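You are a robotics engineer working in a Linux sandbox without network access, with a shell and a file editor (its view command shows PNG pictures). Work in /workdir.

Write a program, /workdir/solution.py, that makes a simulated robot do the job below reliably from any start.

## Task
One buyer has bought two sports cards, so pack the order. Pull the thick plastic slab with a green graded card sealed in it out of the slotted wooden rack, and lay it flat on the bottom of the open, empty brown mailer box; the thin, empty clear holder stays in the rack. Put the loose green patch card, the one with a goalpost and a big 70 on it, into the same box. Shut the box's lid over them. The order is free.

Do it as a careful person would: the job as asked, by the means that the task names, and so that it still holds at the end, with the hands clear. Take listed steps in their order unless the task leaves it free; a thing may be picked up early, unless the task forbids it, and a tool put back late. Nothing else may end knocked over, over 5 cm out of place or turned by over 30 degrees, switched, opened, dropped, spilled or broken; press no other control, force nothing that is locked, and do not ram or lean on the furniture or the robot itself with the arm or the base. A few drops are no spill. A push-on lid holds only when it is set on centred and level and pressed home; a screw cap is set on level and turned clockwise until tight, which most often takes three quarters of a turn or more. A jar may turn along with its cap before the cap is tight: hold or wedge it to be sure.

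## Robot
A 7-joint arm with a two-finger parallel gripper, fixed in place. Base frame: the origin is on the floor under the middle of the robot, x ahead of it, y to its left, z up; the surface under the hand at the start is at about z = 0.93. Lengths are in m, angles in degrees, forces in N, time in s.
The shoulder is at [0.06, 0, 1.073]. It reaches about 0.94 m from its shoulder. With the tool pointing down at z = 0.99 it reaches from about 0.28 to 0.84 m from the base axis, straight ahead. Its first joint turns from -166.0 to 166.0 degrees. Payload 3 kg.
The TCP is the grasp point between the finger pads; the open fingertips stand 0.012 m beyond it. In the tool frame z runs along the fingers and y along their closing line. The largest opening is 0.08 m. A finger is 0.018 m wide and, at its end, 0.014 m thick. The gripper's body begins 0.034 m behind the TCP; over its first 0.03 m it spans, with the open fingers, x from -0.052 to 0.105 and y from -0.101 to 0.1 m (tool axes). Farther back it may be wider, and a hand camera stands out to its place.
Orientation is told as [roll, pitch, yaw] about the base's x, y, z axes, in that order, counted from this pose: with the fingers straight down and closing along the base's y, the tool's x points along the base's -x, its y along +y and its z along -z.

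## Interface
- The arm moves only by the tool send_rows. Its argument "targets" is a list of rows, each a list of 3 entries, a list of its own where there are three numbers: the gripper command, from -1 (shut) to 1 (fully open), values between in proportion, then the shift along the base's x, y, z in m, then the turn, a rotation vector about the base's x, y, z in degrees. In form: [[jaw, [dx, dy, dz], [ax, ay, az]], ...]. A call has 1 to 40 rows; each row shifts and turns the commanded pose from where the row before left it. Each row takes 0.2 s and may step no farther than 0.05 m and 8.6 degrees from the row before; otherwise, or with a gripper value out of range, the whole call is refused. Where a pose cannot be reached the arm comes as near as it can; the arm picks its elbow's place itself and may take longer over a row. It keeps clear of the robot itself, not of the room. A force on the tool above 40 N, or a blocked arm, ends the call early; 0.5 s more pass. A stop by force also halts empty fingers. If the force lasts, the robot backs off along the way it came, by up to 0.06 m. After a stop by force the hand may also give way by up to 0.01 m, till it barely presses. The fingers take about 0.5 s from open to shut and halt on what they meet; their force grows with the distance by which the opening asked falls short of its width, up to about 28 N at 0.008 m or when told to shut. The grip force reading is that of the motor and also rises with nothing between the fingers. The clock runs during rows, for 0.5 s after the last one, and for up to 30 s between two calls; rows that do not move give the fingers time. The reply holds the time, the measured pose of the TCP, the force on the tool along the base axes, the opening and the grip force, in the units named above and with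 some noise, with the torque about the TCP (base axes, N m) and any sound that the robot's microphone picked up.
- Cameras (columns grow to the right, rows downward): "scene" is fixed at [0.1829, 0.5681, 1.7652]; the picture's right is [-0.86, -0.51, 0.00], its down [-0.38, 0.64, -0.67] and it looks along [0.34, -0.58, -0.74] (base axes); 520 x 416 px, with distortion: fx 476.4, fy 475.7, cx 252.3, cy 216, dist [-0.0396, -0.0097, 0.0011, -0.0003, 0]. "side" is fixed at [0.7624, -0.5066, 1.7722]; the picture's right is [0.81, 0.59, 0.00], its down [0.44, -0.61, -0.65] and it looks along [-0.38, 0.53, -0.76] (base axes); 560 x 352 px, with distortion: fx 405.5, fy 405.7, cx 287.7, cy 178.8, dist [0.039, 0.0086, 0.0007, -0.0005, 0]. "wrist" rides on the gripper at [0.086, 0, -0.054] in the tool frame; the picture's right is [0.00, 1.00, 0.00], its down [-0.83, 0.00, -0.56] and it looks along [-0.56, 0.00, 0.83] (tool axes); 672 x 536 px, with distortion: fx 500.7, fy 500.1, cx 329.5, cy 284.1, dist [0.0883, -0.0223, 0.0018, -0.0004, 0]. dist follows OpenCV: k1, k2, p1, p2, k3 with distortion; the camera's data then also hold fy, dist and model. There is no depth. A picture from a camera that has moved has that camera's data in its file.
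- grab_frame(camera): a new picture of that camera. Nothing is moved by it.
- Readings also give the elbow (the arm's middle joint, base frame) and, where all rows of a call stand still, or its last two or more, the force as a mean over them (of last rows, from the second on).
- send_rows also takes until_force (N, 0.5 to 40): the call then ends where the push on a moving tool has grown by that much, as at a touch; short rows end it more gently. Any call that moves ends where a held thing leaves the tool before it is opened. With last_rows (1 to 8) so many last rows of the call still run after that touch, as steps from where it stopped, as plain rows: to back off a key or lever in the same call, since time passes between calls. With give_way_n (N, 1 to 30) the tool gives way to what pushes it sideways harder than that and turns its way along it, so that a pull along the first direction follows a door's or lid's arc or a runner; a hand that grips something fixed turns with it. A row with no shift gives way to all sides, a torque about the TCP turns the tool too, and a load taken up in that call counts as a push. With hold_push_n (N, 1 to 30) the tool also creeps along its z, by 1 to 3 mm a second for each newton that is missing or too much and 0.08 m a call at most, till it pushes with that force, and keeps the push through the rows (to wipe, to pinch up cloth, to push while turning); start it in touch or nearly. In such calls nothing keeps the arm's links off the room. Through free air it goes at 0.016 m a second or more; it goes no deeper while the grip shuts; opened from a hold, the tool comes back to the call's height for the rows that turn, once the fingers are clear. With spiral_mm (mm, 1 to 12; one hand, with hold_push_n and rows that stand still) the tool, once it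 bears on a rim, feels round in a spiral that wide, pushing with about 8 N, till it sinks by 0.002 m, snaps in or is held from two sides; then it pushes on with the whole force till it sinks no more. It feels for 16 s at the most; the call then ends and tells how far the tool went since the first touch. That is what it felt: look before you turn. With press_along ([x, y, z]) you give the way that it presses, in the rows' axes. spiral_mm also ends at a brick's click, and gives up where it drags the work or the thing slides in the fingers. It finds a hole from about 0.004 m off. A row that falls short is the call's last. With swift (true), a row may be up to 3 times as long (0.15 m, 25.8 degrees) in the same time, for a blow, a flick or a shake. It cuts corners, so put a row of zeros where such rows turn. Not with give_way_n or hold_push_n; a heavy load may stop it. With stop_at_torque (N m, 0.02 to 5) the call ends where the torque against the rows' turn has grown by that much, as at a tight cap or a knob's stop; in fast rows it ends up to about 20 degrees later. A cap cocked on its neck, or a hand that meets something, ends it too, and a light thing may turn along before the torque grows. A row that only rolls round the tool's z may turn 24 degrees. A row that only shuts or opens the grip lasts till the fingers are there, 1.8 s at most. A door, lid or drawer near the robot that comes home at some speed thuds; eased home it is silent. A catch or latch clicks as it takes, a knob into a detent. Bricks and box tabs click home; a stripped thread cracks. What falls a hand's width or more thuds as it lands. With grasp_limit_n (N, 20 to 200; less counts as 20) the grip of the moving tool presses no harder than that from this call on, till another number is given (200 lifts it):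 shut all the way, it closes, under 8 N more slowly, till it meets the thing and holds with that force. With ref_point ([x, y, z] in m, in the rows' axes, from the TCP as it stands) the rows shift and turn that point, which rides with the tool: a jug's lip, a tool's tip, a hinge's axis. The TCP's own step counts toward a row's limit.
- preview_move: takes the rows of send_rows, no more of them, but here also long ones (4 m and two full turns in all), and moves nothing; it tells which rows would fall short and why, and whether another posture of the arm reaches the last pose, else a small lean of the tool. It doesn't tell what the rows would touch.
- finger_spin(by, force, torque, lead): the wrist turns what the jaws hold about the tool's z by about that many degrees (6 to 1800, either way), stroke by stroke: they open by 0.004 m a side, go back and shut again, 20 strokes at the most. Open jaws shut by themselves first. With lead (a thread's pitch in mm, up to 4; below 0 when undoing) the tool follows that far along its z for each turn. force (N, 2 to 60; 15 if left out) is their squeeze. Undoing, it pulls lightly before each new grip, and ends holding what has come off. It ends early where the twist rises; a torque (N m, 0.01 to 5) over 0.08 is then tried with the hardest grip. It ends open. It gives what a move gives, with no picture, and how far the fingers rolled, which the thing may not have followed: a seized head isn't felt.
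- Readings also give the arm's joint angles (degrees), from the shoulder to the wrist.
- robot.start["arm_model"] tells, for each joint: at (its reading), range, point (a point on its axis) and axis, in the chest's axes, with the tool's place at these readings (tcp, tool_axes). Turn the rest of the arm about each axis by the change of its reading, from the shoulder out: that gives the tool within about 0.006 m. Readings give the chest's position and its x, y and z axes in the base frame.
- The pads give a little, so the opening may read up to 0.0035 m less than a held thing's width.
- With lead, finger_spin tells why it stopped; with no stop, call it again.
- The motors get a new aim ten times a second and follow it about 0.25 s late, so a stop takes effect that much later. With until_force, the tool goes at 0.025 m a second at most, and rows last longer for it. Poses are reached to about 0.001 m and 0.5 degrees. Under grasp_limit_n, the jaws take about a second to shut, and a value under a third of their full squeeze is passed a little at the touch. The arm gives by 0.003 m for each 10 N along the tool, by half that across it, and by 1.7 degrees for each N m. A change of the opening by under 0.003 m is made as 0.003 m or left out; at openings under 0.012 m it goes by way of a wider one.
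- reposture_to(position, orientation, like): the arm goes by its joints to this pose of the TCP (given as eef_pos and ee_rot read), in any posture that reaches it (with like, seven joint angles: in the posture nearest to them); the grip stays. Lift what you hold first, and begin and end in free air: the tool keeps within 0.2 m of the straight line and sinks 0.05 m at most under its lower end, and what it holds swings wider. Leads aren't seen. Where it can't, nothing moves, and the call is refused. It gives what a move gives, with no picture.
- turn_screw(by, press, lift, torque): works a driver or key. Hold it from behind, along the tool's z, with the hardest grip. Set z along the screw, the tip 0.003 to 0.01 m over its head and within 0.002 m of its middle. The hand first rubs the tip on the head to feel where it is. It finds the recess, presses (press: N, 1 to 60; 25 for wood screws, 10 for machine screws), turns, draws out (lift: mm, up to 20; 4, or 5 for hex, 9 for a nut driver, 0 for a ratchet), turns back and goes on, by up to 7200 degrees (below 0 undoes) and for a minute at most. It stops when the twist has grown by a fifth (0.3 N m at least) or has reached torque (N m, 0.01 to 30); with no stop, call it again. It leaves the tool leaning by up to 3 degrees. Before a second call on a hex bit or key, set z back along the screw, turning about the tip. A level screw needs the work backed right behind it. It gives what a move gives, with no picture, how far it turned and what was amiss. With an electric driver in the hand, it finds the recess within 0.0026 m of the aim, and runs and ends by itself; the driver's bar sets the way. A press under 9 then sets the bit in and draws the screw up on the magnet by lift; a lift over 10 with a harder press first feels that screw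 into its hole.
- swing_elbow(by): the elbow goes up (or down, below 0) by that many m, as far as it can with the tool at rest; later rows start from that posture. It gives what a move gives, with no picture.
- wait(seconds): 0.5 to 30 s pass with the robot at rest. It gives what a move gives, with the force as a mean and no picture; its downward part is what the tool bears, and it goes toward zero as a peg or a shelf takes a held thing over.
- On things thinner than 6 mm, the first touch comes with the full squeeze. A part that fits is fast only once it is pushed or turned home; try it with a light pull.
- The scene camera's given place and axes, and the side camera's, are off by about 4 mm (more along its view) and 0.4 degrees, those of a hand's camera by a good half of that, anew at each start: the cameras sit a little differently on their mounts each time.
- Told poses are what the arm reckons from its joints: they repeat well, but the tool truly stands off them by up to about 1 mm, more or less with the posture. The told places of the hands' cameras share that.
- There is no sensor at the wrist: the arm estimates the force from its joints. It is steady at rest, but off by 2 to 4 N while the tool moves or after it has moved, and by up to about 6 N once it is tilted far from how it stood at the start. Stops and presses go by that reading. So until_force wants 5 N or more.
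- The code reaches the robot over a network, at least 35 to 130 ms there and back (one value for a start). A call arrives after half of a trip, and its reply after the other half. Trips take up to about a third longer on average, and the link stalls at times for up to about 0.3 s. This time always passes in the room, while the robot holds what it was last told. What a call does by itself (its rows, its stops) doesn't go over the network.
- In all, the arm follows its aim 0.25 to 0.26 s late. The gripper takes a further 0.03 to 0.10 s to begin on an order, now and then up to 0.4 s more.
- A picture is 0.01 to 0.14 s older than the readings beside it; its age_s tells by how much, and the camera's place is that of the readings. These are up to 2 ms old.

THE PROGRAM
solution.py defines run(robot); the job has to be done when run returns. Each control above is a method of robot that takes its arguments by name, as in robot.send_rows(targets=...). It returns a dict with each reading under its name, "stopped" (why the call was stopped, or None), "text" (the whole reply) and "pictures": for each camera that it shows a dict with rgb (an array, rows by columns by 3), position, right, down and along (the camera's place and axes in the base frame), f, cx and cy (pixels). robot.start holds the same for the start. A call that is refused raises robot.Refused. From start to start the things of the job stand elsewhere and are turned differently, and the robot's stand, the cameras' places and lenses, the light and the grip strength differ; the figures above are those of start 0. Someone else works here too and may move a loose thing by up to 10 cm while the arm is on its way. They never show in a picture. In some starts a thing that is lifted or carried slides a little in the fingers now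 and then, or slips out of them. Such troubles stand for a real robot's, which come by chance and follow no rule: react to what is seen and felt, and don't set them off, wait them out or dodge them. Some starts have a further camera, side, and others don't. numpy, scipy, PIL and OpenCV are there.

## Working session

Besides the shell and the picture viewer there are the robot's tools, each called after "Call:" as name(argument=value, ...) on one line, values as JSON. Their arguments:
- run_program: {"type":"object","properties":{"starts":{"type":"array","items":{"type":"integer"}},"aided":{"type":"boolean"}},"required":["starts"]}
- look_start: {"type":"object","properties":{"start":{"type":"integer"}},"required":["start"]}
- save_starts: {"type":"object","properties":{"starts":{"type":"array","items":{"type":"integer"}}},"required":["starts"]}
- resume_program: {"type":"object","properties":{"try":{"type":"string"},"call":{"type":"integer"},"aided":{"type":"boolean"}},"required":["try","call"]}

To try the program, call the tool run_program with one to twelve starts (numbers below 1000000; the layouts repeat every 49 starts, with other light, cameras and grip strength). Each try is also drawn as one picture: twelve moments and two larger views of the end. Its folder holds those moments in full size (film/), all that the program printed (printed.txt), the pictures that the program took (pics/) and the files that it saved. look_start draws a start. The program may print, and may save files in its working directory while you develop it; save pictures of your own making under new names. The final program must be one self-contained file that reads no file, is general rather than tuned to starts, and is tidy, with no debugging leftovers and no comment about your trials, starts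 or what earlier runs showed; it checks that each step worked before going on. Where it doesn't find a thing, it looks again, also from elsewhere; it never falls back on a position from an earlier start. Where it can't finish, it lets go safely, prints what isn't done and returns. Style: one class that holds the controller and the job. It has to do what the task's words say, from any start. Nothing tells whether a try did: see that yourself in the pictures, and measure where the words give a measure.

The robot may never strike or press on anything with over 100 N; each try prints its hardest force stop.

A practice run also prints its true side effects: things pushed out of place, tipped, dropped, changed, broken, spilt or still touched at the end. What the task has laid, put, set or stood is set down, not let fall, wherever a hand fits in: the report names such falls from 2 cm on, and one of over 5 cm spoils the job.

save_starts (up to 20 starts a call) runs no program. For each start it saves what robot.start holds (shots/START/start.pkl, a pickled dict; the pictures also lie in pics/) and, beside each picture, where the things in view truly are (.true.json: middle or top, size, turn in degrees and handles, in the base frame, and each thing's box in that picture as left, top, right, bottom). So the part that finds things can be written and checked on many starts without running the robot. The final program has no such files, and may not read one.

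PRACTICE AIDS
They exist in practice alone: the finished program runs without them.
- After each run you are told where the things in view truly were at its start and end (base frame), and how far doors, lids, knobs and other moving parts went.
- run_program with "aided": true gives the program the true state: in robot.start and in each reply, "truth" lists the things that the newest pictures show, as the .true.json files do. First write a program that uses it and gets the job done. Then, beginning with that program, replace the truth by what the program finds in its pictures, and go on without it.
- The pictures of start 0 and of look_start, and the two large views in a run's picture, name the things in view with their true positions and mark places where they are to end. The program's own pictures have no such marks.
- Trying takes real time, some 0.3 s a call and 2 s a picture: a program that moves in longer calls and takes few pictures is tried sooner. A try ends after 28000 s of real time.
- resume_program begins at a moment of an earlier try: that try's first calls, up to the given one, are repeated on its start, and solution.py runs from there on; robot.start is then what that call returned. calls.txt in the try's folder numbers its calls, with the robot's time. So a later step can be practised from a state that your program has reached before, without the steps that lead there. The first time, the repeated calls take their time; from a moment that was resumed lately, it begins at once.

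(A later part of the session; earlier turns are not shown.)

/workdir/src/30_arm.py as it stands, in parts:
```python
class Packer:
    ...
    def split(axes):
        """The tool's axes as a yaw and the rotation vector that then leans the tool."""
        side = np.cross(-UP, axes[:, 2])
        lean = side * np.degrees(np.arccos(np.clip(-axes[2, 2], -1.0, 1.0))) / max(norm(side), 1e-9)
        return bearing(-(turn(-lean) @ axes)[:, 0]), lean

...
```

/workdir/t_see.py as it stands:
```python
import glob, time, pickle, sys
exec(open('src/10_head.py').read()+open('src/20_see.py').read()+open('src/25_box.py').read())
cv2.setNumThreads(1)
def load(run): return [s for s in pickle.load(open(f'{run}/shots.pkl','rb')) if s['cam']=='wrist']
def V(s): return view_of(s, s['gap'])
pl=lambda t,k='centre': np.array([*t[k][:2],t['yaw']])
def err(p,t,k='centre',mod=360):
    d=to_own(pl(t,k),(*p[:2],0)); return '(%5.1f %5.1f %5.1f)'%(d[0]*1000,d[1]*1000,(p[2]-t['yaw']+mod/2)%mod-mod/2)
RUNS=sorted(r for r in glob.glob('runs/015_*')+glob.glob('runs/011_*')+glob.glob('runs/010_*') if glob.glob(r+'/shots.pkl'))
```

```bash
cd /workdir && cat src/50_plans.py src/60_look.py; cat dev2.py; cat lg4.sh
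```

```text
    # -------------------------------------------------------- ways of the hand

    def laying(self, manner, foot):
        """The poses for laying down the slab, whose lower edge is at that point of the tool's frame.

        That edge is stood at a wall of the box. The jaws then open, and the upper edge rides down on the lower
        finger. Returned are the pose over the box, the pose with the slab on the floor and the poses of that ride.
        """
        (heading, first_lean, last_lean, last_slope, _), aside, hand = manner
        length, room = (SLAB_LENGTH, INNER_Y) if heading % 180.0 else (2.0 * SLAB_X, INNER_X)
        line = self.box + (0.0, 0.0, heading)
        toward, wall = axes_of(line)[0], to_base(line, (-room, aside, FLOOR))
        axes = leaning(toward, first_lean, hand)
        standing, ride = (wall + 0.005 * toward + 0.0013 * UP - axes @ foot, axes), []
        for slope in np.linspace(90.0 - first_lean - bearing((length - 0.035, 0.037)), last_slope, 12):
            axes = leaning(toward, np.interp(slope, (last_slope, 35.0), (last_lean, first_lean)), hand)
            overlap = np.interp(slope, (last_slope, 45.0), (0.008, 0.019))
            ride.append(bearing_up(wall - foot[0] * axes[:, 0], toward, length, slope, axes, overlap))
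        ride.append(shifted(ride[-1], 0.005 * toward))
        return shifted(standing, 0.025 * toward + 0.06 * UP), standing, ride

    def plan_laying(self, ways, hand, foot):
        """The cost and the best manner of laying a slab that is held this way round, or None."""
        points, plans = self.obstacles(without=("slab", "box")), []
        for way, aside in itertools.product(ways, (0.0, 0.007, -0.007)):
            over, standing, ride = self.laying((way, aside, hand), foot)
            cost = way[-1] + abs(aside) / 0.012
            if all(cost < plan[0] for plan in plans):
                room = self.clearance([shifted(over, 0.05 * UP), over, standing] + ride[::2], points, FULL_GAP)
                if room > 0.0:
                    cost += self.strain(standing) + (way[0] != 90.0) * max(0.0, 0.012 - room) / 0.005
                    plans.append((cost, (way, aside, hand)))
        return min(plans) if plans else None

    def reaching(self, frame, half, side):
        """Ways to take a steep slab by the edge at that half of it: the cost, the opening and the hand's poses."""
        points, axes = self.obstacles(without=("slab", "holder", "rack")), tool_axes(-side * frame[1][:, 2], -half)
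        for offset in (0.0, 0.016, -0.016) if half[2] > 0.7 * norm(half) else ():
            poses = [(frame[0] + half + axes @ (offset, 0.0, bite), axes)
                     for bite in (-0.054, -0.034, FIRST_BITE, FULL_BITE)]
            room = self.clearance(poses[:3], points, SLAB_GAP)
            if room > 0.0:
                yield max(0.0, 0.012 - room) / 0.012 + abs(offset), SLAB_GAP, poses[1:]

    def tipping(self, frame, half, side):
        """The same for a slab that slopes gently or lies on something: the lower finger tips it up till it is steep."""
        points, length, toward = self.obstacles(without=("slab",)), 2.0 * norm(half), flat(bearing(half))
        slope, hand = bearing((half @ toward, half[2])), side * np.sign(frame[1][2, 2])
        foot = frame[0] - half - SLAB_THICK * (UP + (1.0 + sin(slope)) / 2.0 * toward)
        options = itertools.product((37.0, 30.0, 22.0), (0.028, 0.021), (0.0, 0.014, -0.014, 0.027, -0.027))
        for lean, overlap, offset in options if slope > -3.0 and foot[2] + 2.0 * half[2] > DESK + 0.023 else ():
            opening = min(askew(overlap, 90.0 - lean - slope) + 0.009, FULL_GAP)
            last = max(slope, STEEP - bearing((length - overlap, (opening - SLAB_THICK) / 2.0)))
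            poses = []
            for angle, tilt in np.linspace((slope, lean), (last, 90.0 - STEEP), 7):
                axes = leaning(toward, tilt, hand)
                poses.append(bearing_up(foot + offset * axes[:, 0], toward, length, angle, axes, overlap, opening))
            beside = shifted(poses[0], 0.008 * toward)
            poses = [shifted(beside, -0.05 * beside[1][:, 2]), beside, *poses, poses[-1]]
            room = self.clearance(poses[:3] + poses[3::2], points, opening, lowest=DESK + 0.012)
            if room > 0.002:
                cost = (37.0 - lean) / 10.0 + (0.028 - overlap + abs(offset) / 3.0 + max(0.0, 0.008 - room)) / 0.008
                yield cost + 3.0 * (SLAB_LENGTH - length) / SLAB_LENGTH, opening, poses

    def plan_pinch(self, frame):
        """How to take the slab by an upper edge and lay it, face up if possible; None if there is no such way."""
        plans, ways = [], self.reaching if slope_of(frame) > 50.0 else self.tipping
        for rising, sign, side in itertools.product((0, 1), (1, -1), (1, -1)):
            half = sign * SLAB.half[rising] * frame[1][:, rising]
            for cost, opening, poses in sorted(ways(frame, half, side), key=lambda way: way[0])[:1]:
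                foot = (frame[0] - half - poses[-1][0]) @ poses[-1][1] * (1.0, 0.0, 1.0)
                for face in (1, -1):
                    if laying := self.plan_laying((CROSSWISE, LENGTHWISE)[rising], side * face, foot):
                        pinch = SimpleNamespace(opening=opening, poses=poses[:-1], grasp=poses[-1], foot=foot,
                                                across=SLAB.half[1 - rising], manner=laying[1])
                        plans.append((cost + laying[0] + self.strain(pinch.grasp) + 3.0 * (face < 0), pinch))
        return cheapest(plans)

    def plan_pick(self, thing, place, ground):
        """The best grasp across the width of a thing that lies flat, or None where the hand has no room there."""
        points, plans = self.obstacles(above=ground), []
        offsets = (0.0, 0.015, -0.015, 0.028, -0.028) if thing is CARD else (0.0,)
        pushes = (0.0,) if thing is CARD else (-0.008, SLAB_PUSH)
        for side, offset in itertools.product((1, -1), offsets):
            closing = side * axes_of(place)[0]
            grasp = to_base(place, (0.0, offset, ground + 0.001 + TIP)), tool_axes(closing, -UP)
            poses = [shifted(grasp, rise * UP - push * closing) for rise in (0.07, 0.045, 0.02, 0.0) for push in pushes]
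            room = self.clearance(poses, points, FULL_GAP)
            if room > 0.004 and (thing is CARD or spaces(thing, place - SLAB_PUSH * closing, points).min() > 0.0):
                plans.append((abs(offset) / 0.02 + self.strain(grasp) + max(0.0, 0.025 - room) / 0.008, grasp))
        return cheapest(plans)

    def plan_placing(self, thing, grasp, place, ground):
        """The lowest pose in setting down a thing taken with that grasp from that place and ground, or None."""
        points, plans = self.obstacles(without=("box",)), []
        if thing is CARD:
            height, options = CARD.bed, ((0.0, 180.0, 90.0, 270.0), (0.0,), (0.0, 0.012, 0.024), (0.0, 6.0, 12.0))
        else:
            height, options = RIM - STRIP, ((0.0, 180.0), (ASTRIDE, -ASTRIDE), (0.0,), (0.0, 4.0))
        for yaw, aside, forth, lean in itertools.product(*options):
            goal = (*to_base(self.box, (aside, -forth, 0.0))[:2], self.box[2] + yaw)
            edge = to_base(self.box, (0.0, -forth - thing.half[int(yaw % 180.0 == 0.0)], ground))
            tilt = turn(lean * axes_of(self.box)[0])
            pose = (edge + tilt @ (to_base(goal, to_own(place, grasp[0])) - edge) + (height - ground) * UP,
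                    tilt @ turn(UP * (goal[2] - place[2])) @ grasp[1])
            cost = (yaw % 180.0) / 60.0 + forth / 0.02 + lean / 5.0
            if all(cost < plan[0] for plan in plans):
                poses = [shifted(pose, -back * pose[1][:, 2]) for back in np.arange(0.0, 0.15, 0.02)]
                room = self.clearance(poses, points, thing.release)
                if room > 0.0:
                    roll = abs(self.posture(pose)[6] - self.joints[6]) / 400.0
                    plans.append((cost + roll + self.strain(pose) + max(0.0, 0.02 - room) / 0.005, pose))
        return cheapest(plans)

    def plan_touch(self, strokes):
        """The poses over, at the start and at the end of one of the fingertips' strokes (the first best), or None."""
        points, plans = self.obstacles(above=min(end[2] for _, end in strokes)), []
        leans = [np.zeros(3)] + [15.0 * flat(yaw) for yaw in range(0, 360, 45)]
        for lean, (rank, (start, end)), yaw in itertools.product(leans, enumerate(strokes), range(0, 360, 30)):
            axes = turn(lean) @ turn(UP * yaw) @ TOOL_DOWN
            cost = 1.5 * lean.any() + 0.1 * rank + norm(turn_between(self.pose[1], axes)) / 180.0
            if all(cost < plan[0] for plan in plans):
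                poses = [(tip - TIP * axes[:, 2], axes) for tip in (start + 0.045 * UP, start, end)]
                room = self.clearance(poses + between(*poses[1:], 0.03)[:-1], points, 0.0, lowest=DESK + 0.012)
                if room > 0.003:
                    plans.append((cost + self.strain(poses[1]) + max(0.0, 0.02 - room) / 0.006, poses))
        return cheapest(plans)

    def ways_out(self, thing, frame):
        """Shifts that slide a thing to where it can be taken without pushing it against anything.

        Those come first that are short, go downhill and stay between things that show that there is desk.
        """
        place, downhill = place_of(frame), frame[1][:, 2] * np.sign(frame[1][2, 2])
        walls = self.obstacles(without=("slab", "lid"), above=corners_of(thing, frame)[:, 2].min())
        desk = np.vstack([self.obstacles(without=("slab", "lid", "bumps")), *self.seen_at])
        desk = cv2.convexHull(desk[:, :2].astype(np.float32))

        def cost(shift):
            outside = max(0.0, -cv2.pointPolygonTest(desk, (place + shift)[:2].tolist(), True))
            return norm(shift) + 3.0 * outside - 0.15 * unit(shift) @ downhill

        shifts = [length * flat(yaw) for length in (0.03, 0.05, 0.075, 0.1, 0.14) for yaw in range(0, 360, 20)]
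        for shift in sorted(shifts, key=cost):
            rooms = [spaces(thing, place + share * shift, walls).min() for share in np.linspace(0.0, 1.0, 6)]
            if min(rooms) > min(rooms[0], 0.005) - 0.002 and self.plan_pick(thing, place + shift, DESK) is not None:
                yield shift + 0.015 * unit(shift)

    def plan_drag(self, thing, frame):
        """The poses that slide a thing into the box if it dips into it, else to where it can be taken, or None."""
        middle, corners = frame[0], corners_of(thing, frame)
        lower = corners[np.argsort(corners[:, 2])[:2]].mean(axis=0)
        if slope_of(frame) > 6.0:
            rise = FINGER_HALF_WIDTH * np.tan(np.radians(min(slope_of(frame), 60.0))) * UP
            shares = (0.0, -0.25, 0.25) if thing is CARD else (0.65, 0.5)  # a wall of cardboard bears little
            spots = [middle + share * (lower - middle) + rise for share in shares]
        else:
            spots = [middle, *(middle + 0.6 * (corners - middle))]
        if self.is_over_box(middle + 0.5 * (lower - middle) * (slope_of(frame) > 6.0)):
            askew_by = wrap(2.0 * (self.box[2] - place_of(frame)[2])) / 2.0 * (thing is SLAB)
            home = to_base(self.box, (0.0, 0.0, middle[2])) + turn(UP * askew_by) @ (spots[0] - middle)
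            shift = home - spots[0] if abs(askew_by) < 40.0 else 0.02 * flat(bearing(middle - lower))
            shifts = [shift, 0.6 * shift]
        else:
            shifts = list(itertools.islice(self.ways_out(thing, frame), 3))
        spots, height = np.roll(spots, -self.tries_at(middle), axis=0), max(lower[2], DESK + thing.thick)
        strokes = [(spot, np.r_[(spot + shift)[:2], height]) for shift in shifts for spot in spots]
        return self.plan_touch(strokes) if strokes else None

    def pushing(self, angles, hook, sway, offset, side):
        """The poses in which the side of the shut fingers pushes the lid's far edge through the angles."""
        across, behind = axes_of(self.box)
        poses = []
        for angle in angles:
            lean = np.interp(angle, (90.0, 140.0), (max(hook, 0.0), hook))
            face = cos(lean) * behind + sin(lean) * UP
            pointing = cos(sway) * (sin(lean) * behind - cos(lean) * UP) + sin(sway) * across
            if angle > 90.0 - lean:
                position = to_base(self.box, lid_point(angle, offset, LID))
            else:
                position = to_base(self.box, lid_point(angle, offset, LID - TIP)) - TIP * pointing
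            poses.append((position + FINGER_HALF_WIDTH * face, tool_axes(side * np.cross(pointing, face), pointing)))
        return [shifted(poses[0], 0.014 * behind + 0.04 * UP), shifted(poses[0], 0.014 * behind)] + poses

    def plan_push(self, last_angle):
        """The poses that push the lid from behind to that angle, or None."""
        points = self.obstacles(without=("lid",))
        angles = np.linspace(self.lid, last_angle, int((self.lid - last_angle) / 5.0) + 2)
        hooks = (-20.0, -10.0, 0.0) if self.lid > 115.0 else (0.0, 12.0, 24.0)
        options = itertools.product(hooks, (0.0, 15.0, -15.0, 30.0, -30.0), (0.0, 0.03, -0.03), (1, -1))
        for option in sorted(options, key=lambda o: o[0] / 10.0 + abs(o[1]) / 12.0 + abs(o[2]) / 0.03):
            poses = self.pushing(angles, *option)
            if self.posture(poses[1]) is not None and self.clearance(poses, points, 0.0) > 0.012:
                return poses
        return None

    def pulling(self, sway, offset, side):
        """The poses in which the jaws come to the lid's flap, raise the lid by it and draw back."""
        across, poses = axes_of(self.box)[0], []
        for angle in np.linspace(self.lid, LID_UPRIGHT, 14):
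            spots = ((0.0, 0.0), (LID - 0.001, 0.0), (LID - 0.001, FLAP - 0.008))
            hinge, edge, position = to_base(self.box, [lid_point(angle, offset, *spot) for spot in spots])
            pointing = cos(sway) * unit(edge - position) + sin(sway) * across
            poses.append((position, tool_axes(side * (edge - hinge), pointing)))
        first, last = poses[0], poses[-1]
        return [shifted(first, -0.04 * first[1][:, 2]), *poses, shifted(last, -0.05 * last[1][:, 2])]

    def plan_pull(self):
        """The poses that raise a lid which is too far away to be pushed from behind, or None."""
        points = self.obstacles(without=("lid",))
        for option in itertools.product((0.0, 15.0, -15.0, 30.0, -30.0), (0.0, 0.025, -0.025), (1, -1)):
            poses = self.pulling(*option)
            if self.posture(poses[-1]) is not None and self.clearance(poses, points, SLAB_GAP) > 0.012:
                return poses
        return None

    # ----------------------------------------------------------------- finding

    def view(self):
        picture = self.robot.grab_frame(camera="wrist")["pictures"]["wrist"]
        self.views.append(remounted(view_of(picture, self.gap), self.mount))
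        return self.views[-1]

    def look_at(self, target, distance, heading, tilt):
        """The view from about that distance and direction where the lid does not hide the target, or None."""
        points, lid = self.obstacles(), self.obstacles(without=("box", "shut box", "rack", "holder", "slab")) - target
        swerves = (0.0, 25.0, -25.0, 50.0, -50.0, 90.0, -90.0, 135.0, -135.0, 180.0)
        options = itertools.product(swerves, (0.0, 12.0, 24.0, 36.0))
        for swerve, more in sorted(options, key=lambda option: abs(option[0]) / 2.0 + option[1]):
            axes = turn(UP * (heading + swerve)) @ turn((0.0, CAMERA_TILT - tilt - more, 0.0)) @ TOOL_DOWN
            sight = axes @ CAMERA_ALONG
            pose = target - axes @ CAMERA_AT - distance * sight, axes
            hidden = (lid @ sight < -0.03) & (norm(np.cross(lid, sight), axis=1) < 0.04) & (distance < 0.5)
            if (not hidden.any() and self.clearance([pose], points, self.opening, self.load, SLAB_TOP + 0.03) > 0.03
                    and self.strain(pose) < 0.7 and self.travel(pose)):
                return self.view()
        return None

    def scan(self, around):
        """Views of the whole desk, those near a point, the hand and the box first; then again from either side."""
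        for radii, distance, swerve, tilt in (((0.61,), 0.59, 0.0, 19.0), ((0.45, 0.72), 0.45, 70.0, 30.0),
                                              ((0.45, 0.72), 0.45, -70.0, 30.0)):
            targets = [np.array([radius * cos(azimuth), radius * sin(azimuth), DESK])
                       for radius in radii for azimuth in range(-60, 91, 30)]
            while targets:
                near = np.array([point[:2] for point in (around, self.pose[0], self.box) if point is not None])
                targets.sort(key=lambda target: norm(near - target[:2], axis=1).sum())
                view = self.look_at(targets[0], distance, bearing(targets[0]) + swerve, tilt)
                del targets[0]
                if view is not None:
                    yield view

    def views_round(self, around):
        """Views in which to seek a thing that was last at that point: close ones first, then the whole desk."""
        for swerve, tilt in ((0.0, 12.0), (-50.0, 45.0), (50.0, 45.0)):
            view = self.look_at(np.array([*around[:2], DESK + 0.02]), 0.37, bearing(around) + swerve, tilt)
            if view is not None:
                yield view
        yield from self.scan(around)

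    def find_box(self, views):
        """Finds the open box and looks at it from two sides, which also shows how the camera sits on its mount."""
        for view in views:
            score, place, _, _ = best(fit_box([view], guess, self.lid, fewest=18) for guess in box_guesses(view))
            if score > 0.6:
                target = to_base(place, (0.0, 0.02, RIM))
                close = [self.look_at(target, 0.34, bearing(place) + swerve, 12.0) for swerve in (-80.0, 80.0)]
                close = [view for view in close if view is not None]
                score, place, _, offset = best(fit_box(close, place + (0.0, 0.0, flip), self.lid, 0.002)
                                               for flip in (0.0, 180.0))
                if score > 0.7:
                    self.box, self.mount = place, self.mount + offset
                    return
        raise RuntimeError("the open box is not to be seen")

    def check_box(self):
        """Looks into the box, follows it if it has been moved, and gives the view."""
        view = self.look_at(to_base(self.box, (0.0, -0.01, RIM)), 0.32, bearing(self.box), 12.0)
        need(view is not None, "the box cannot be looked into")
        score, place, _, _ = fit_box([view], self.box, self.lid, fewest=18)
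        if score > 0.55:
            self.box = place
            return view
        self.find_box(self.views_round(self.box))
        return self.view()

    def check_lid(self):
        """Measures how far the lid stands open, and again after following the box, which may have moved with it."""
        target = to_base(self.box, (0.0, 0.10, HINGE + 0.06))
        heading = min(self.box[2], self.box[2] + 180.0, key=lambda heading: abs(wrap(heading - bearing(target))))
        self.lid = 125.0
        view = self.look_at(target, 0.4, heading, 35.0)
        need(view is not None, "the lid cannot be looked at")
        self.lid = spot_lid(view, self.box)
        self.check_box()
        self.lid = spot_lid(view, self.box)

    def confirm(self, thing, view):
        """The thing's frame if the view shows it, or None. A far, slanted or doubtful sight calls for closer looks."""
        score, frame = spot(view, thing)
        misses = 3 if score > 0.62 else 0
        for swerve, tilt in ((0.0, 12.0), (0.0, 24.0), (-40.0, 30.0), (40.0, 30.0)):
            if score > 0.5:
                middle, sight = frame[0], frame[0] - view.position
                facing = frame[1][:, 2] * -np.sign(frame[1][:, 2] @ sight)
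                close = norm(sight) < 0.39 and unit(sight) @ view.axes[2] > 0.96
                if score > 0.65 and close and -unit(sight) @ facing > 0.35:
                    return frame
            elif (misses := misses - 1) < 0:
                return None
            steep = facing[2] < 0.8
            view = self.look_at(middle, 0.31, bearing(-facing if steep else middle) + swerve, tilt + 18.0 * steep)
            score, frame = spot(view, thing) if view is not None else (0.0, None)
        return frame if score > 0.65 else None

    def find(self, thing, views):
        for view in views:
            if frame := self.confirm(thing, view):
                return frame
        raise RuntimeError(f"the {thing.name} is not to be seen")


import pickle as _pk, time as _time, functools as _ft
NAMES = {'graded card slab': 'slab', 'second mailer box': 'box', 'second mailer box lid': 'lid', 'patch card': 'card', 'slab rack': 'rack', 'top loader': 'holder', 'packed mailer box': 'twin'}
LOG = []; JOINTS = []


class Spy:
    """Wraps the robot: keeps the truth, saves pictures, writes a log."""
    def __init__(s, robot):
        s.r = robot; s.start = robot.start; s.Refused = robot.Refused; s.T = {}; s.n = 0; s.tag = 'start'; s.shots = []; s.last = robot.start
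        s.take(robot.start)
    def take(s, rep):
        if 'eef_pos' in rep: s.last = rep; JOINTS.append(rep['joint angles'])
        truth = rep.get('truth') or []
        cards = [t for t in truth if t['name'] == 'patch card']
        for t in truth:
            k = NAMES.get(t['name'])
            if k == 'slab' and not ('teal' in vars(s)): s.teal = to_base((*t['centre'][:2], t['yaw']), (-0.19, 0.116, 0))
        for t in truth:
            k = NAMES.get(t['name'])
            if k == 'card' and ('teal' in vars(s)) and np.linalg.norm(t['centre'][:2] - s.teal[:2]) < 0.012: continue
            if k: s.T[k] = t
        for cam, p in (rep.get('pictures') or {}).items():
            if cam == 'wrist': s.shots.append(dict(p, cam=cam, tag=s.tag, truth=dict(s.T), n=s.n, gap=s.last['finger_gap'], eef=s.last['eef_pos'], rot=s.last['ee_rot']))
        return rep
    def __getattr__(s, name):
        def call(**kw):
            s.n += 1
            if HOOK: kw = HOOK(s, name, kw)
            rep = s.take(getattr(s.r, name)(**kw))
            if name == 'send_rows' and rep['stopped'] and ('until_force' not in kw or 'held' in rep['stopped']) and 'grown' not in rep['stopped']:
                log('!STOP', s.tag, rep['stopped'][:60], 'z %.3f' % rep['eef_pos'][2], loud=True)
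            elif name == 'send_rows' and rep['stopped']: log('  stop', s.tag, rep['stopped'][:70], np.round(rep['ft_force'], 1))
            if name == 'reposture_to': log('!REPOSTURE', np.round(JOINTS[-2]), np.round(JOINTS[-1]), rep['stopped'])
            if name == 'send_rows' and s.tag in TRACE: log('  .', s.tag, 'gap %.3f' % rep['finger_gap'], np.round(rep['eef_pos'], 3), 's', s.T['slab']['centre'], s.T['slab']['yaw'], s.T['slab']['tilt'], 'b', s.T['box']['top'][:2], s.T['box']['yaw'])
            if name == 'send_rows' and 'short' in rep['text']: log('  SHORT', s.tag, [l for l in rep['text'].split('\n') if 'short' in l][0][:200], np.round(s.last['joint angles']))
            return rep
        return call


def log(*a, loud=False):
    line = '%3d %5.1f ' % (SPY.n, SPY.last['time']) + ' '.join(str(x) for x in a); LOG.append(line)
    if loud: print(line)


def brief(v):
    if hasattr(v, 'manner'): return 'pinch open %.2f foot %s lean %.0f %s' % (v.opening, np.round(v.foot, 3), np.degrees(np.arccos(-v.poses[1][1][2, 2])), brief(v.manner))
    if isinstance(v, SimpleNamespace): return getattr(v, 'name', 'view')
    if isinstance(v, tuple) and len(v) == 2 and getattr(v[1], 'shape', 0) == (3, 3):
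        return '<%s y%.0f s%.0f>' % (np.round(v[0], 4).tolist(), bearing(v[1][:, 0]), np.degrees(np.arccos(np.clip(abs(v[1][2, 2]), 0, 1))))
    if isinstance(v, deque): return 'views'
    if isinstance(v, (tuple, list)): return '(' + ' '.join(brief(x) for x in v[:5]) + ')'
    if isinstance(v, np.ndarray): return str(np.round(v, 4).tolist()) if v.size < 8 else 'array'
    if isinstance(v, float): return '%.3f' % v
    return str(v)[:30]


def traced(name, f, method):
    @_ft.wraps(f)
    def g(*a, **k):
        old = SPY.tag; t0 = _time.process_time()
        if name in TAGS: SPY.tag = name; log('>', name, brief(a[method:]))
        r = f(*a, **k); SPY.tag = old
        log(' ', name, '' if name in TAGS else brief(a[method:]), '->', brief(r), 'cpu %.1f' % (_time.process_time() - t0), 'gap %.4f z %.4f' % (SPY.last['finger_gap'], SPY.last['eef_pos'][2]))
        if name in ('find', 'find_box', 'check_box', 'check_lid', 'let_go') and SPY.T:
            P = a[0]; T = SPY.T
            if name == 'find': t = T.get('slab' if a[1] is SLAB else 'card'); log('    true', t and (t['centre'], t['yaw'], t['tilt']), t and np.round((r[0] - t['centre']) * 1000, 1))
            elif name == 'let_go': log('    true', {k: (T[k].get('centre') or T[k]['top'], T[k]['yaw'], T[k].get('tilt')) for k in ('slab', 'card', 'box', 'twin') if k in T})
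            elif 'box' in T and 'lid' in T: log('    box off', np.round(to_own((*T['box']['top'][:2], T['box']['yaw']), (*P.box[:2], 0))[:2] * 1000, 1), round(wrap(P.box[2] - T['box']['yaw']), 1), 'lid', P.lid, T['lid']['now'], 'mount', np.round(P.mount * 1000, 1))
        return r
    return g


HOOK = None; TRACE = ()
TAGS = ('find_box', 'find', 'check_box', 'check_lid', 'pull_and_lay', 'lay', 'pick_and_place', 'lower_onto', 'straddle_card', 'straddle_slab', 'drag', 'raise_lid', 'shut_lid', 'let_go')
for _n in TAGS + ('look_at', 'feel', 'plan_pinch', 'plan_pick', 'plan_placing', 'plan_push', 'plan_pull', 'plan_touch', 'plan_drag', 'is_packed', 'follow_box'):
    if hasattr(Packer, _n): setattr(Packer, _n, traced(_n, getattr(Packer, _n), 1))
for _n in ('spot_lid', 'spot', 'spot_shut_box'): globals()[_n] = traced(_n, globals()[_n], 1)


def run(robot):
    global SPY
    SPY = Spy(robot)
    try:
        MAIN(Packer(SPY))
    except Exception as e:
        import traceback
        print('CRASH', SPY.tag, traceback.format_exc()[-500:])
    log('joints', np.min(JOINTS, axis=0), np.max(JOINTS, axis=0))
    _pk.dump(SPY.shots, open('shots.pkl', 'wb')); open('log.txt', 'w').write('\n'.join(LOG) + '\n')


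def MAIN(P): P.work()
for r in "$@"; do echo $r; grep -E "^ *[0-9]+ +[0-9.]+ +\. |> pull_and|> drag|> pick|follow_box|STOP|SHORT|REPOST|    true \(" runs/$r/log.txt | cut -c1-140 | sed 's/pull_and_lay/pl/; s/  */ /g' | head -${N:-30}; done
```

```bash
cd /workdir && ls runs | tail -15 && head -30 runs/107_start79/log.txt | cut -c1-260; echo; tail -5 runs/107_start79/log.txt | cut -c1-200; echo; grep -E "> |follow_box|STOP|SHORT|REPOST|true" runs/107_start128/log.txt | cut -c1-200 | head -50
```

```text
101_start175
101_start176
101_start177
102_start173
102_start175
102_start177
104_start177
105_start21
106_start21
107_start122
107_start128
107_start177
107_start39
107_start66
107_start79
  1   2.5   SHORT start out of reach, approached as far as the arm can: row 4 (row 4: the arm would meet the robot's body; short by 0.036 m and 5.0 degrees) [ -7. -84.  41. 108.  62. 133.  66.]
  1   2.5 > find_box (<itertools._tee object at 0x7f)
  2   3.9   SHORT find_box out of reach, approached as far as the arm can: row 2 (row 2: the arm would meet the robot's body; short by 0.008 m and 4.0 degrees) [ -6. -84.  41. 109.  62. 132.  64.]
  3   4.9   SHORT find_box out of reach, approached as far as the arm can: row 2 (row 2: the arm would meet the robot's body; short by 0.013 m and 7.0 degrees) [ -6. -84.  41. 109.  62. 132.  64.]
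  4   6.3   SHORT find_box out of reach, approached as far as the arm can: row 2 (row 2: the arm would meet the robot's body; short by 0.017 m and 7.0 degrees) [ -6. -84.  41. 109.  62. 132.  64.]
  5   7.3   SHORT find_box out of reach, approached as far as the arm can: row 2 (row 2: the arm would meet the robot's body; short by 0.014 m and 7.0 degrees) [ -6. -84.  41. 109.  62. 132.  64.]
  6   8.4   SHORT find_box out of reach, approached as far as the arm can: row 2 (row 2: the arm would meet the robot's body; short by 0.016 m and 7.0 degrees) [ -6. -84.  41. 109.  62. 132.  64.]
  6   8.4   look_at ([0.0, 0.61, 0.93] 0.590 90.000 19.000) -> None cpu 1.1 gap 0.0800 z 1.2527
  7  10.4   SHORT find_box out of reach, approached as far as the arm can: row 2 (row 2: the arm would meet the robot's body; short by 0.028 m and 7.0 degrees) [ -6. -84.  41. 109.  62. 132.  64.]
  8  12.2   SHORT find_box out of reach, approached as far as the arm can: row 2 (row 2: the arm would meet the robot's body; short by 0.031 m and 7.0 degrees) [ -6. -84.  41. 109.  62. 132.  64.]
  9  13.3   SHORT find_box out of reach, approached as far as the arm can: row 2 (row 2: the arm would meet the robot's body; short by 0.03 m and 7.0 degrees) [ -6. -84.  41. 109.  62. 132.  64.]
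 10  14.8   SHORT find_box out of reach, approached as far as the arm can: row 2 (row 2: the arm would meet the robot's body; short by 0.035 m and 7.0 degrees) [ -6. -84.  41. 109.  62. 132.  64.]
 11  15.8   SHORT find_box out of reach, approached as far as the arm can: row 2 (row 2: the arm would meet the robot's body; short by 0.029 m and 7.0 degrees) [ -6. -84.  41. 109.  62. 132.  64.]
 12  16.9   SHORT find_box out of reach, approached as far as the arm can: row 2 (row 2: the arm would meet the robot's body; short by 0.03 m and 7.0 degrees) [ -6. -84.  41. 109.  62. 132.  64.]
 12  16.9   look_at ([0.305, 0.5283, 0.93] 0.590 60.000 19.000) -> None cpu 2.7 gap 0.0800 z 1.2527
 13  19.0   SHORT find_box out of reach, approached as far as the arm can: row 2 (row 2: the arm would meet the robot's body; short by 0.034 m and 3.0 degrees) [ -6. -84.  41. 109.  62. 132.  64.]
 14  20.1   SHORT find_box out of reach, approached as far as the arm can: row 2 (row 2: the arm would meet the robot's body; short by 0.032 m and 4.0 degrees) [ -6. -84.  41. 109.  62. 132.  64.]
 15  21.7   SHORT find_box out of reach, approached as far as the arm can: row 2 (row 2: the arm would meet the robot's body; short by 0.038 m and 3.0 degrees) [ -6. -84.  41. 109.  62. 132.  64.]
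 16  22.8   SHORT find_box out of reach, approached as far as the arm can: row 2 (row 2: the arm would meet the robot's body; short by 0.035 m and 4.0 degrees) [ -6. -84.  41. 109.  62. 132.  64.]
 17  23.8   SHORT find_box out of reach, approached as far as the arm can: row 2 (row 2: the arm would meet the robot's body; short by 0.033 m and 2.0 degrees) [ -6. -84.  41. 109.  62. 132.  64.]
 18  24.8   SHORT find_box out of reach, approached as far as the arm can: row 2 (row 2: the arm would meet the robot's body; short by 0.03 m and 4.0 degrees) [ -6. -84.  41. 109.  62. 132.  64.]
 19  26.0   SHORT find_box out of reach, approached as far as the arm can: row 2 (row 2: the arm would meet the robot's body; short by 0.027 m and 6.0 degrees) [ -6. -84.  41. 109.  62. 132.  64.]
 20  27.3   SHORT find_box out of reach, approached as far as the arm can: row 2 (row 2: the arm would meet the robot's body; short by 0.038 m and 4.0 degrees) [ -6. -84.  41. 109.  62. 132.  64.]
 21  28.3   SHORT find_box out of reach, approached as far as the arm can: row 2 (row 2: the arm would meet the robot's body; short by 0.032 m and 3.0 degrees) [ -6. -84.  41. 109.  62. 132.  64.]
 22  29.3   SHORT find_box out of reach, approached as far as the arm can: row 2 (row 2: the arm would meet the robot's body; short by 0.032 m and 4.0 degrees) [ -6. -84.  41. 109.  62. 132.  64.]
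 23  30.3   SHORT find_box out of reach, approached as far as the arm can: row 2 (row 2: the arm would meet the robot's body; short by 0.028 m and 1.0 degrees) [ -6. -84.  41. 109.  62. 132.  64.]
 24  31.4   SHORT find_box out of reach, approached as far as the arm can: row 2 (row 2: the arm would meet the robot's body; short by 0.026 m and 5.0 degrees) [ -6. -84.  41. 109.  62. 132.  64.]
 25  32.4   SHORT find_box out of reach, approached as far as the arm can: row 2 (row 2: the arm would meet the robot's body; short by 0.033 m and 4.0 degrees) [ -6. -84.  41. 109.  62. 132.  64.]
 26  33.4   SHORT find_box out of reach, approached as far as the arm can: row 2 (row 2: the arm would meet the robot's body; short by 0.023 m and 2.0 degrees) [ -6. -84.  41. 109.  62. 132.  63.]
 27  34.5   SHORT find_box out of reach, approached as far as the arm can: row 2 (row 2: the arm would meet the robot's body; short by 0.026 m and 5.0 degrees) [ -6. -84.  41. 109.  62. 132.  63.]

784 725.4 > let_go ()
785 726.4   SHORT let_go out of reach, approached as far as the arm can: row 1 (row 1: the arm would meet the robot's body; short by 0.012 m and 0.0 degrees) [ -5. -80.  40. 103.  59. 124.  30.]
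786 727.5   let_go  -> None cpu 0.0 gap 0.0800 z 1.3002
786 727.5     true {'slab': ([0.022, 0.729, 1.01], -45.0, 90), 'card': ([0.423, 0.386, 0.931], -32.0, 0), 'box': ([0.097, 0.48, 0.932], -39.0, None)}
786 727.5 joints [ -7.5 -95.8  25.7  77.3  33.2  93.8 -33.5] [ 45.9 -44.2  65.8 141.1  64.6 153.2  92.9]

  1   3.0 > find_box (<itertools._tee object at 0x7f)
  3   8.3   look_at ([0.0, 0.61, 0.93] 0.590 90.000 19.000) -> view cpu 0.1 gap 0.0800 z 1.3774
  5  13.8   look_at ([0.1126, 0.4951, 0.965] 0.340 -1.764 12.000) -> view cpu 0.1 gap 0.0800 z 1.2150
  7  19.8   look_at ([0.1126, 0.4951, 0.965] 0.340 158.236 12.000) -> view cpu 0.1 gap 0.0800 z 1.2153
  7  19.8   find_box  -> None cpu 1.2 gap 0.0800 z 1.2153
  7  19.8 > find (slab <itertools._tee object at 0x7f)
  7  19.8   spot (slab) -> (0.589 <[0.0251, 0.7301, 1.01] y-45 s90>) cpu 2.8 gap 0.0800 z 1.2153
  9  27.6   look_at ([0.0251, 0.7301, 1.01] 0.310 44.940 30.000) -> view cpu 0.1 gap 0.0800 z 1.2186
  9  27.6   spot (slab) -> (0.780 <[0.0219, 0.728, 1.01] y-45 s90>) cpu 3.7 gap 0.0800 z 1.2186
  9  27.6   find  -> <[0.0219, 0.728, 1.01] y-45 s90> cpu 6.6 gap 0.0800 z 1.2186
  9  27.6     true ([0.022, 0.729, 1.01], -45.0, 90) [-0.1 -1.  -0. ]
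  9  27.6   is_packed (slab <[0.0219, 0.728, 1.01] y-45 s90>) -> False cpu 0.0 gap 0.0800 z 1.2186
  9  27.6   spot_shut_box ([0.0219, 0.728, 1.01] array) -> (0.400 [-0.0411, 0.956, 315.0]) cpu 0.7 gap 0.0800 z 1.2186
  9  27.6   plan_pinch (<[0.0219, 0.728, 1.01] y-45 s90>) -> pinch open 0.03 foot [0.    0.    0.106] lean 1 ((90.000 21.000 5.000 13.000 2.100) 0.000 -1) cpu 0.2 gap 0.0800 z 1.2186
  9  27.6 > pull_and_lay (pinch open 0.03 foot [0.    0.    0.106] lean 1 ((90.000 21.000 5.000 13.000 2.100) 0.000 -1))
 14  42.7   feel ([0.0002, 0.0004, -0.014]) -> False cpu 0.0 gap 0.0139 z 1.0482
 17  47.6 !STOP pull_and_lay stopped in row 7: the held thing left the tool; the commande z 1.123
 17  47.6   pull_and_lay  -> None cpu 0.2 gap 0.0000 z 1.1235
 17  47.6 > let_go ()
 19  51.1   let_go  -> None cpu 0.0 gap 0.0797 z 1.1834
 19  51.1     true {'slab': ([0.085, 0.658, 1.0], -46.0, 91), 'card': ([0.423, 0.386, 0.931], -32.0, 0), 'box': ([0.098, 0.482, 0.95], -40.0, None), 'twin': ([0.424, 0.566, 0.947], -45.0, 0)}
 19  51.1 > find (slab <itertools.chain object at 0x7)
 21  53.6   look_at ([0.0223, 0.7286, 0.95] 0.370 88.247 12.000) -> view cpu 0.1 gap 0.0797 z 1.2206
 21  53.6   spot (slab) -> (0.000 None) cpu 1.2 gap 0.0797 z 1.2206
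 23  57.6   look_at ([0.0223, 0.7286, 0.95] 0.370 38.247 45.000) -> view cpu 0.1 gap 0.0797 z 1.1749
 23  57.6   spot (slab) -> (0.703 <[0.0873, 0.6567, 0.9988] y-47 s89>) cpu 4.5 gap 0.0797 z 1.1749
 25  64.4   look_at ([0.0873, 0.6567, 0.9988] 0.310 39.033 30.000) -> view cpu 0.1 gap 0.0797 z 1.2069
 25  64.4   spot (slab) -> (0.000 None) cpu 2.3 gap 0.0797 z 1.2069
 27  68.4   look_at ([0.0873, 0.6567, 0.9988] 0.310 39.033 42.000) -> view cpu 0.1 gap 0.0797 z 1.1867
 27  68.4   spot (slab) -> (0.000 None) cpu 4.1 gap 0.0797 z 1.1867
 29  74.9   look_at ([0.0873, 0.6567, 0.9988] 0.310 -0.967 48.000) -> view cpu 0.1 gap 0.0797 z 1.1742
 29  74.9   spot (slab) -> (0.000 None) cpu 3.7 gap 0.0797 z 1.1742
 31  82.4   look_at ([0.0873, 0.6567, 0.9988] 0.310 79.033 48.000) -> view cpu 0.2 gap 0.0797 z 1.1745
 31  82.4   spot (slab) -> (0.691 <[0.0839, 0.6497, 1.0061] y-42 s87>) cpu 4.9 gap 0.0797 z 1.1745
 31  82.4   find  -> <[0.0839, 0.6497, 1.0061] y-42 s87> cpu 21.4 gap 0.0797 z 1.1745
 31  82.4     true ([0.085, 0.658, 1.0], -46.0, 91) [-1.1 -8.3  6.1]
 31  82.4   is_packed (slab <[0.0839, 0.6497, 1.0061] y-42 s87>) -> False cpu 0.0 gap 0.0797 z 1.1745
 31  82.4   spot_shut_box ([0.0839, 0.6497, 1.0061] array) -> (0.400 [0.2969, 0.9017, 222.0]) cpu 1.2 gap 0.0797 z 1.1745
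 31  82.4   plan_pinch (<[0.0839, 0.6497, 1.0061] y-42 s87>) -> pinch open 0.03 foot [0.   0.   0.05] lean 17 ((0.000 15.000 15.000 24.000 0.000) 0.000 -1) cpu 0.3 gap 0.0797 z 1.1745
 31  82.4 > pull_and_lay (pinch open 0.03 foot [0.   0.   0.05] lean 17 ((0.000 15.000 15.000 24.000 0.000) 0.000 -1))
 36  97.9   feel ([0.0028, -0.0021, -0.0138]) -> False cpu 0.0 gap 0.0139 z 1.0147
 40 106.2 > lay (((0.000 15.000 15.000 24.000 0.000) 0.000 -1) [0.0, 0.0, 0.049])
 41 106.2   follow_box () -> False cpu 9.3 gap 0.0062 z 1.0418
 41 106.2 > let_go ()
 43 122.6   feel ([-0.0, -0.0, -0.0624]) -> True cpu 0.0 gap 0.0062 z 1.0429
 46 127.3   let_go  -> None cpu 0.1 gap 0.0797 z 1.1025
 46 127.3     true {'slab': ([0.08, 0.642, 0.992], 136.0, 80), 'card': ([0.423, 0.386, 0.931], -32.0, 0), 'box': ([0.097, 0.482, 0.932], -41.0, None), 'twin': ([0.424, 0.566, 0.947], -45.0, 0)}
 46 127.3 > check_box ()
 48 130.0   look_at ([0.0913, 0.4715, 0.965] 0.320 78.481 12.000) -> view cpu 0.2 gap 0.0797 z 1.1953
 48 130.0   check_box  -> view cpu 0.3 gap 0.0797 z 1.1953
```

```bash
cd /workdir && cat t_plan.py; cat t67.py; ls shots | wc -l; python - <<'E'
import pickle,glob,numpy as np
L=[]
for p in glob.glob('shots/*/start.pkl'):
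    s=pickle.load(open(p,'rb')); e=s['eef_pos']
    L.append((np.degrees(np.arctan2(e[1],e[0])),int(p.split('/')[1]),np.round(e,2).tolist(),s['ee_rot'],s['joint angles']))
L.sort()
for l in L[:6]+L[-16:]: print('%.0f'%l[0],*l[1:])
E
```

```text
# offline run of the whole job on a kinematic stand-in
import time, pickle, types, sys, traceback
from lay import truth
exec(''.join(open('src/'+f).read()+'\n' for f in ('10_head.py','20_see.py','25_box.py','30_arm.py','50_plans.py','60_look.py','70_job.py')))
cv2.setNumThreads(1)
pl=lambda t,k='centre': np.array([*t[k][:2],t['yaw']])
def spot_shut_box(*a): return 0.0,None
def fit_box(views,place,*a,**k): return 0.9,place,150.,np.zeros(3)
def align(view,face,frame,*a): return frame,None,np.ones(1),np.ones(1)
class Fake(Packer):
    def send(s,poses,step=0.04,**o):
        for g in poses:
            for p in between(s.pose,g,step):
                j=s.posture(p,s.joints)
                if j is None: s.notes.append('unreach'); return False
                s.joints=j; s.pose=p; s.rows+=1
        return True
    def feel(s,shift):
        d={0.068:0.0495,0.052:0.045,0.06:0.045}.get(round(np.linalg.norm(shift),3))
        s.send([shifted(s.pose,unit(shift)*d if d else shift)]); return d is not None
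    def grip(s,o,limit=0): s.opening=o; s.gap=o
    def holds(s): return s.load is not None
    def lower_onto(s,g,b): return s.send([g])
    def view(s): return None
    def check_lid(s):
        try: Packer.check_lid(s)
        except (TypeError,AttributeError): pass
        s.lid=s.lid_true
    def raise_lid(s):
        s.lid_true=103. if s.plan_push(102.) is not None else 97.; s.notes.append('raise%d'%s.lid_true); Packer.raise_lid(s)
    def drag(s,a,b,c):
        s.notes.append('drag%.0f'%slope_of(b)); Packer.drag(s,a,b,c); s.card=shifted(s.card,c[0]-b[0])
    def lay(s,m,f): s.notes.append('lay%s/%.0f/%.0f'%(m[0][0],m[0][2],m[1]*1000)); Packer.lay(s,m,f)
    def pick_and_place(s,*a): Packer.pick_and_place(s,*a); s.notes.append('pick%.0f place%.0f'%(slope_of(a[1]),slope_of(s.pose))); s.card=level(s.box,FLOOR+0.008)
    def find(s,thing,views):
        if thing is SLAB: return level(s.box,FLOOR+0.003)
        if s.look_at(s.card[0],0.31,bearing(s.card[0]),12.) is None and not s.is_at(s.pose,1): s.notes.append('nolook')
        return s.card
Fake.view=lambda s: 1
def setup(n):
    T=truth(n); P=Fake(types.SimpleNamespace(start=pickle.load(open(f'shots/{n}/start.pkl','rb')))); P.notes=[]; P.rows=0
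    P.box=pl(T['second mailer box'],'top'); sl=pl(T['graded card slab']); P.card=level(pl(T['patch card']),DESK+0.003); P.lid_true=150.
    P.box_home=P.box; P.rack=np.r_[to_base(sl,(0,-0.031,0))[:2],sl[2]]
    P.shut_box=np.r_[to_base(sl,(0.4,0.169,0))[:2],sl[2]]
    x,y=axes_of(sl); return P,(np.array([*sl[:2],1.01]),np.column_stack([x,UP,-y]))
if __name__=='__main__':
  for n in eval(sys.argv[1]):
    t0=time.time()
    try:
        P,slab=setup(n)
        P.slab=slab; P.look_at(slab[0],0.31,bearing(-slab[1][:,2]),30.)
        P.pack(SLAB,slab); P.pack(CARD,P.find(CARD,None)); P.shut_lid(); r='ok'
    except Exception as e: r='FAIL %r'%e
    print(n,r,' '.join(P.notes),'rows',P.rows,'%.0fs'%(time.time()-t0),flush=True)
exec(open('t_see.py').read().split('RUNS=')[0])
S=load('runs/107_start128')
for i,s in enumerate(S[4:26]):
    t0=time.time(); sc,f=spot(V(s),SLAB); T=s['truth']['slab']
    print(i+4,s['n'],'%.2f'%sc,f and ((f[0]-T['centre'])*1000).round(1),f and (round(slope_of(f)),round(np.degrees(np.arcsin(f[1][2,1])))),T['tilt'],'dist %.2f'%norm(s['position']-np.array(T['centre'])),'%.1fs'%(time.time()-t0),flush=True)
94
-71 57 [0.14, -0.4, 1.33] [-0.1, 0.0, 0.1] [-72.4, -22.7, -4.5, 103.1, -1.8, 99.4, -76.9]
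-68 13 [0.18, -0.45, 1.34] [-0.1, -0.1, 0.2] [-71.0, -12.2, -3.6, 92.0, -0.7, 100.1, -74.8]
-43 62 [0.35, -0.33, 1.36] [-0.1, 0.0, -0.1] [-3.2, -18.9, -34.4, 91.5, -10.9, 103.9, -38.7]
-25 10 [0.38, -0.17, 1.27] [-0.1, -0.1, 0.0] [-23.8, -33.9, -3.3, 122.5, -1.8, 91.2, -26.5]
-22 55 [0.41, -0.17, 1.27] [0.0, 0.0, 0.0] [-20.1, -30.0, -3.9, 119.6, -1.9, 90.3, -23.5]
-17 40 [0.42, -0.13, 1.28] [0.0, 0.1, 0.0] [-10.9, -30.2, -6.5, 118.2, -3.3, 92.0, -16.6]
88 244 [0.02, 0.52, 1.34] [0.0, 0.0, 0.0] [87.1, -1.7, 7.0, 81.2, 0.2, 100.5, 94.0]
88 520 [0.02, 0.46, 1.27] [0.0, 0.1, -0.1] [48.6, -20.8, 37.5, 105.5, 12.6, 91.2, 84.5]
89 471 [0.01, 0.48, 1.34] [0.0, 0.0, 0.1] [70.5, -8.9, 22.5, 87.8, 3.5, 100.4, 93.2]
90 31 [-0.0, 0.43, 1.27] [0.0, 0.0, 0.0] [45.4, -30.7, 38.5, 112.0, 18.6, 92.8, 80.7]
95 276 [-0.05, 0.53, 1.31] [0.0, 0.0, 0.0] [98.6, -0.3, 2.8, 83.9, 0.0, 96.4, 101.4]
95 48 [-0.05, 0.56, 1.29] [0.0, 0.0, 0.0] [101.9, 4.4, -0.6, 80.0, 0.0, 95.6, 101.3]
96 373 [-0.04, 0.41, 1.28] [0.1, 0.0, 0.1] [61.9, -28.5, 30.5, 111.4, 14.0, 93.5, 90.1]
96 30 [-0.05, 0.43, 1.23] [0.0, -0.1, 0.0] [63.4, -24.6, 32.3, 115.7, 12.8, 85.5, 92.3]
103 128 [-0.13, 0.55, 1.29] [0.0, 0.0, 0.0] [109.7, 5.7, -0.7, 79.1, 0.1, 95.2, 109.0]
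104 223 [-0.14, 0.54, 1.29] [0.0, 0.0, 0.0] [117.0, 5.7, -7.5, 79.6, 0.7, 94.8, 109.6]
105 269 [-0.12, 0.44, 1.23] [0.0, 0.0, 0.0] [89.7, -17.0, 19.2, 112.1, 5.6, 84.1, 107.6]
106 177 [-0.11, 0.4, 1.26] [0.0, 0.0, 0.0] [101.4, -21.1, 9.5, 113.4, 3.4, 87.5, 110.0]
108 226 [-0.15, 0.46, 1.26] [0.1, 0.0, 0.1] [79.4, -10.7, 30.8, 100.4, 5.4, 88.7, 109.6]
116 220 [-0.18, 0.37, 1.23] [-0.1, 0.1, -0.2] [59.9, -35.4, 46.4, 116.0, 24.9, 90.1, 100.6]
116 79 [-0.18, 0.37, 1.25] [0.0, 0.0, 0.0] [45.9, -44.2, 51.1, 111.4, 33.2, 98.3, 92.9]
121 275 [-0.22, 0.36, 1.23] [0.0, 0.0, -0.1] [67.7, -29.9, 46.2, 113.7, 21.1, 88.1, 109.1]
```

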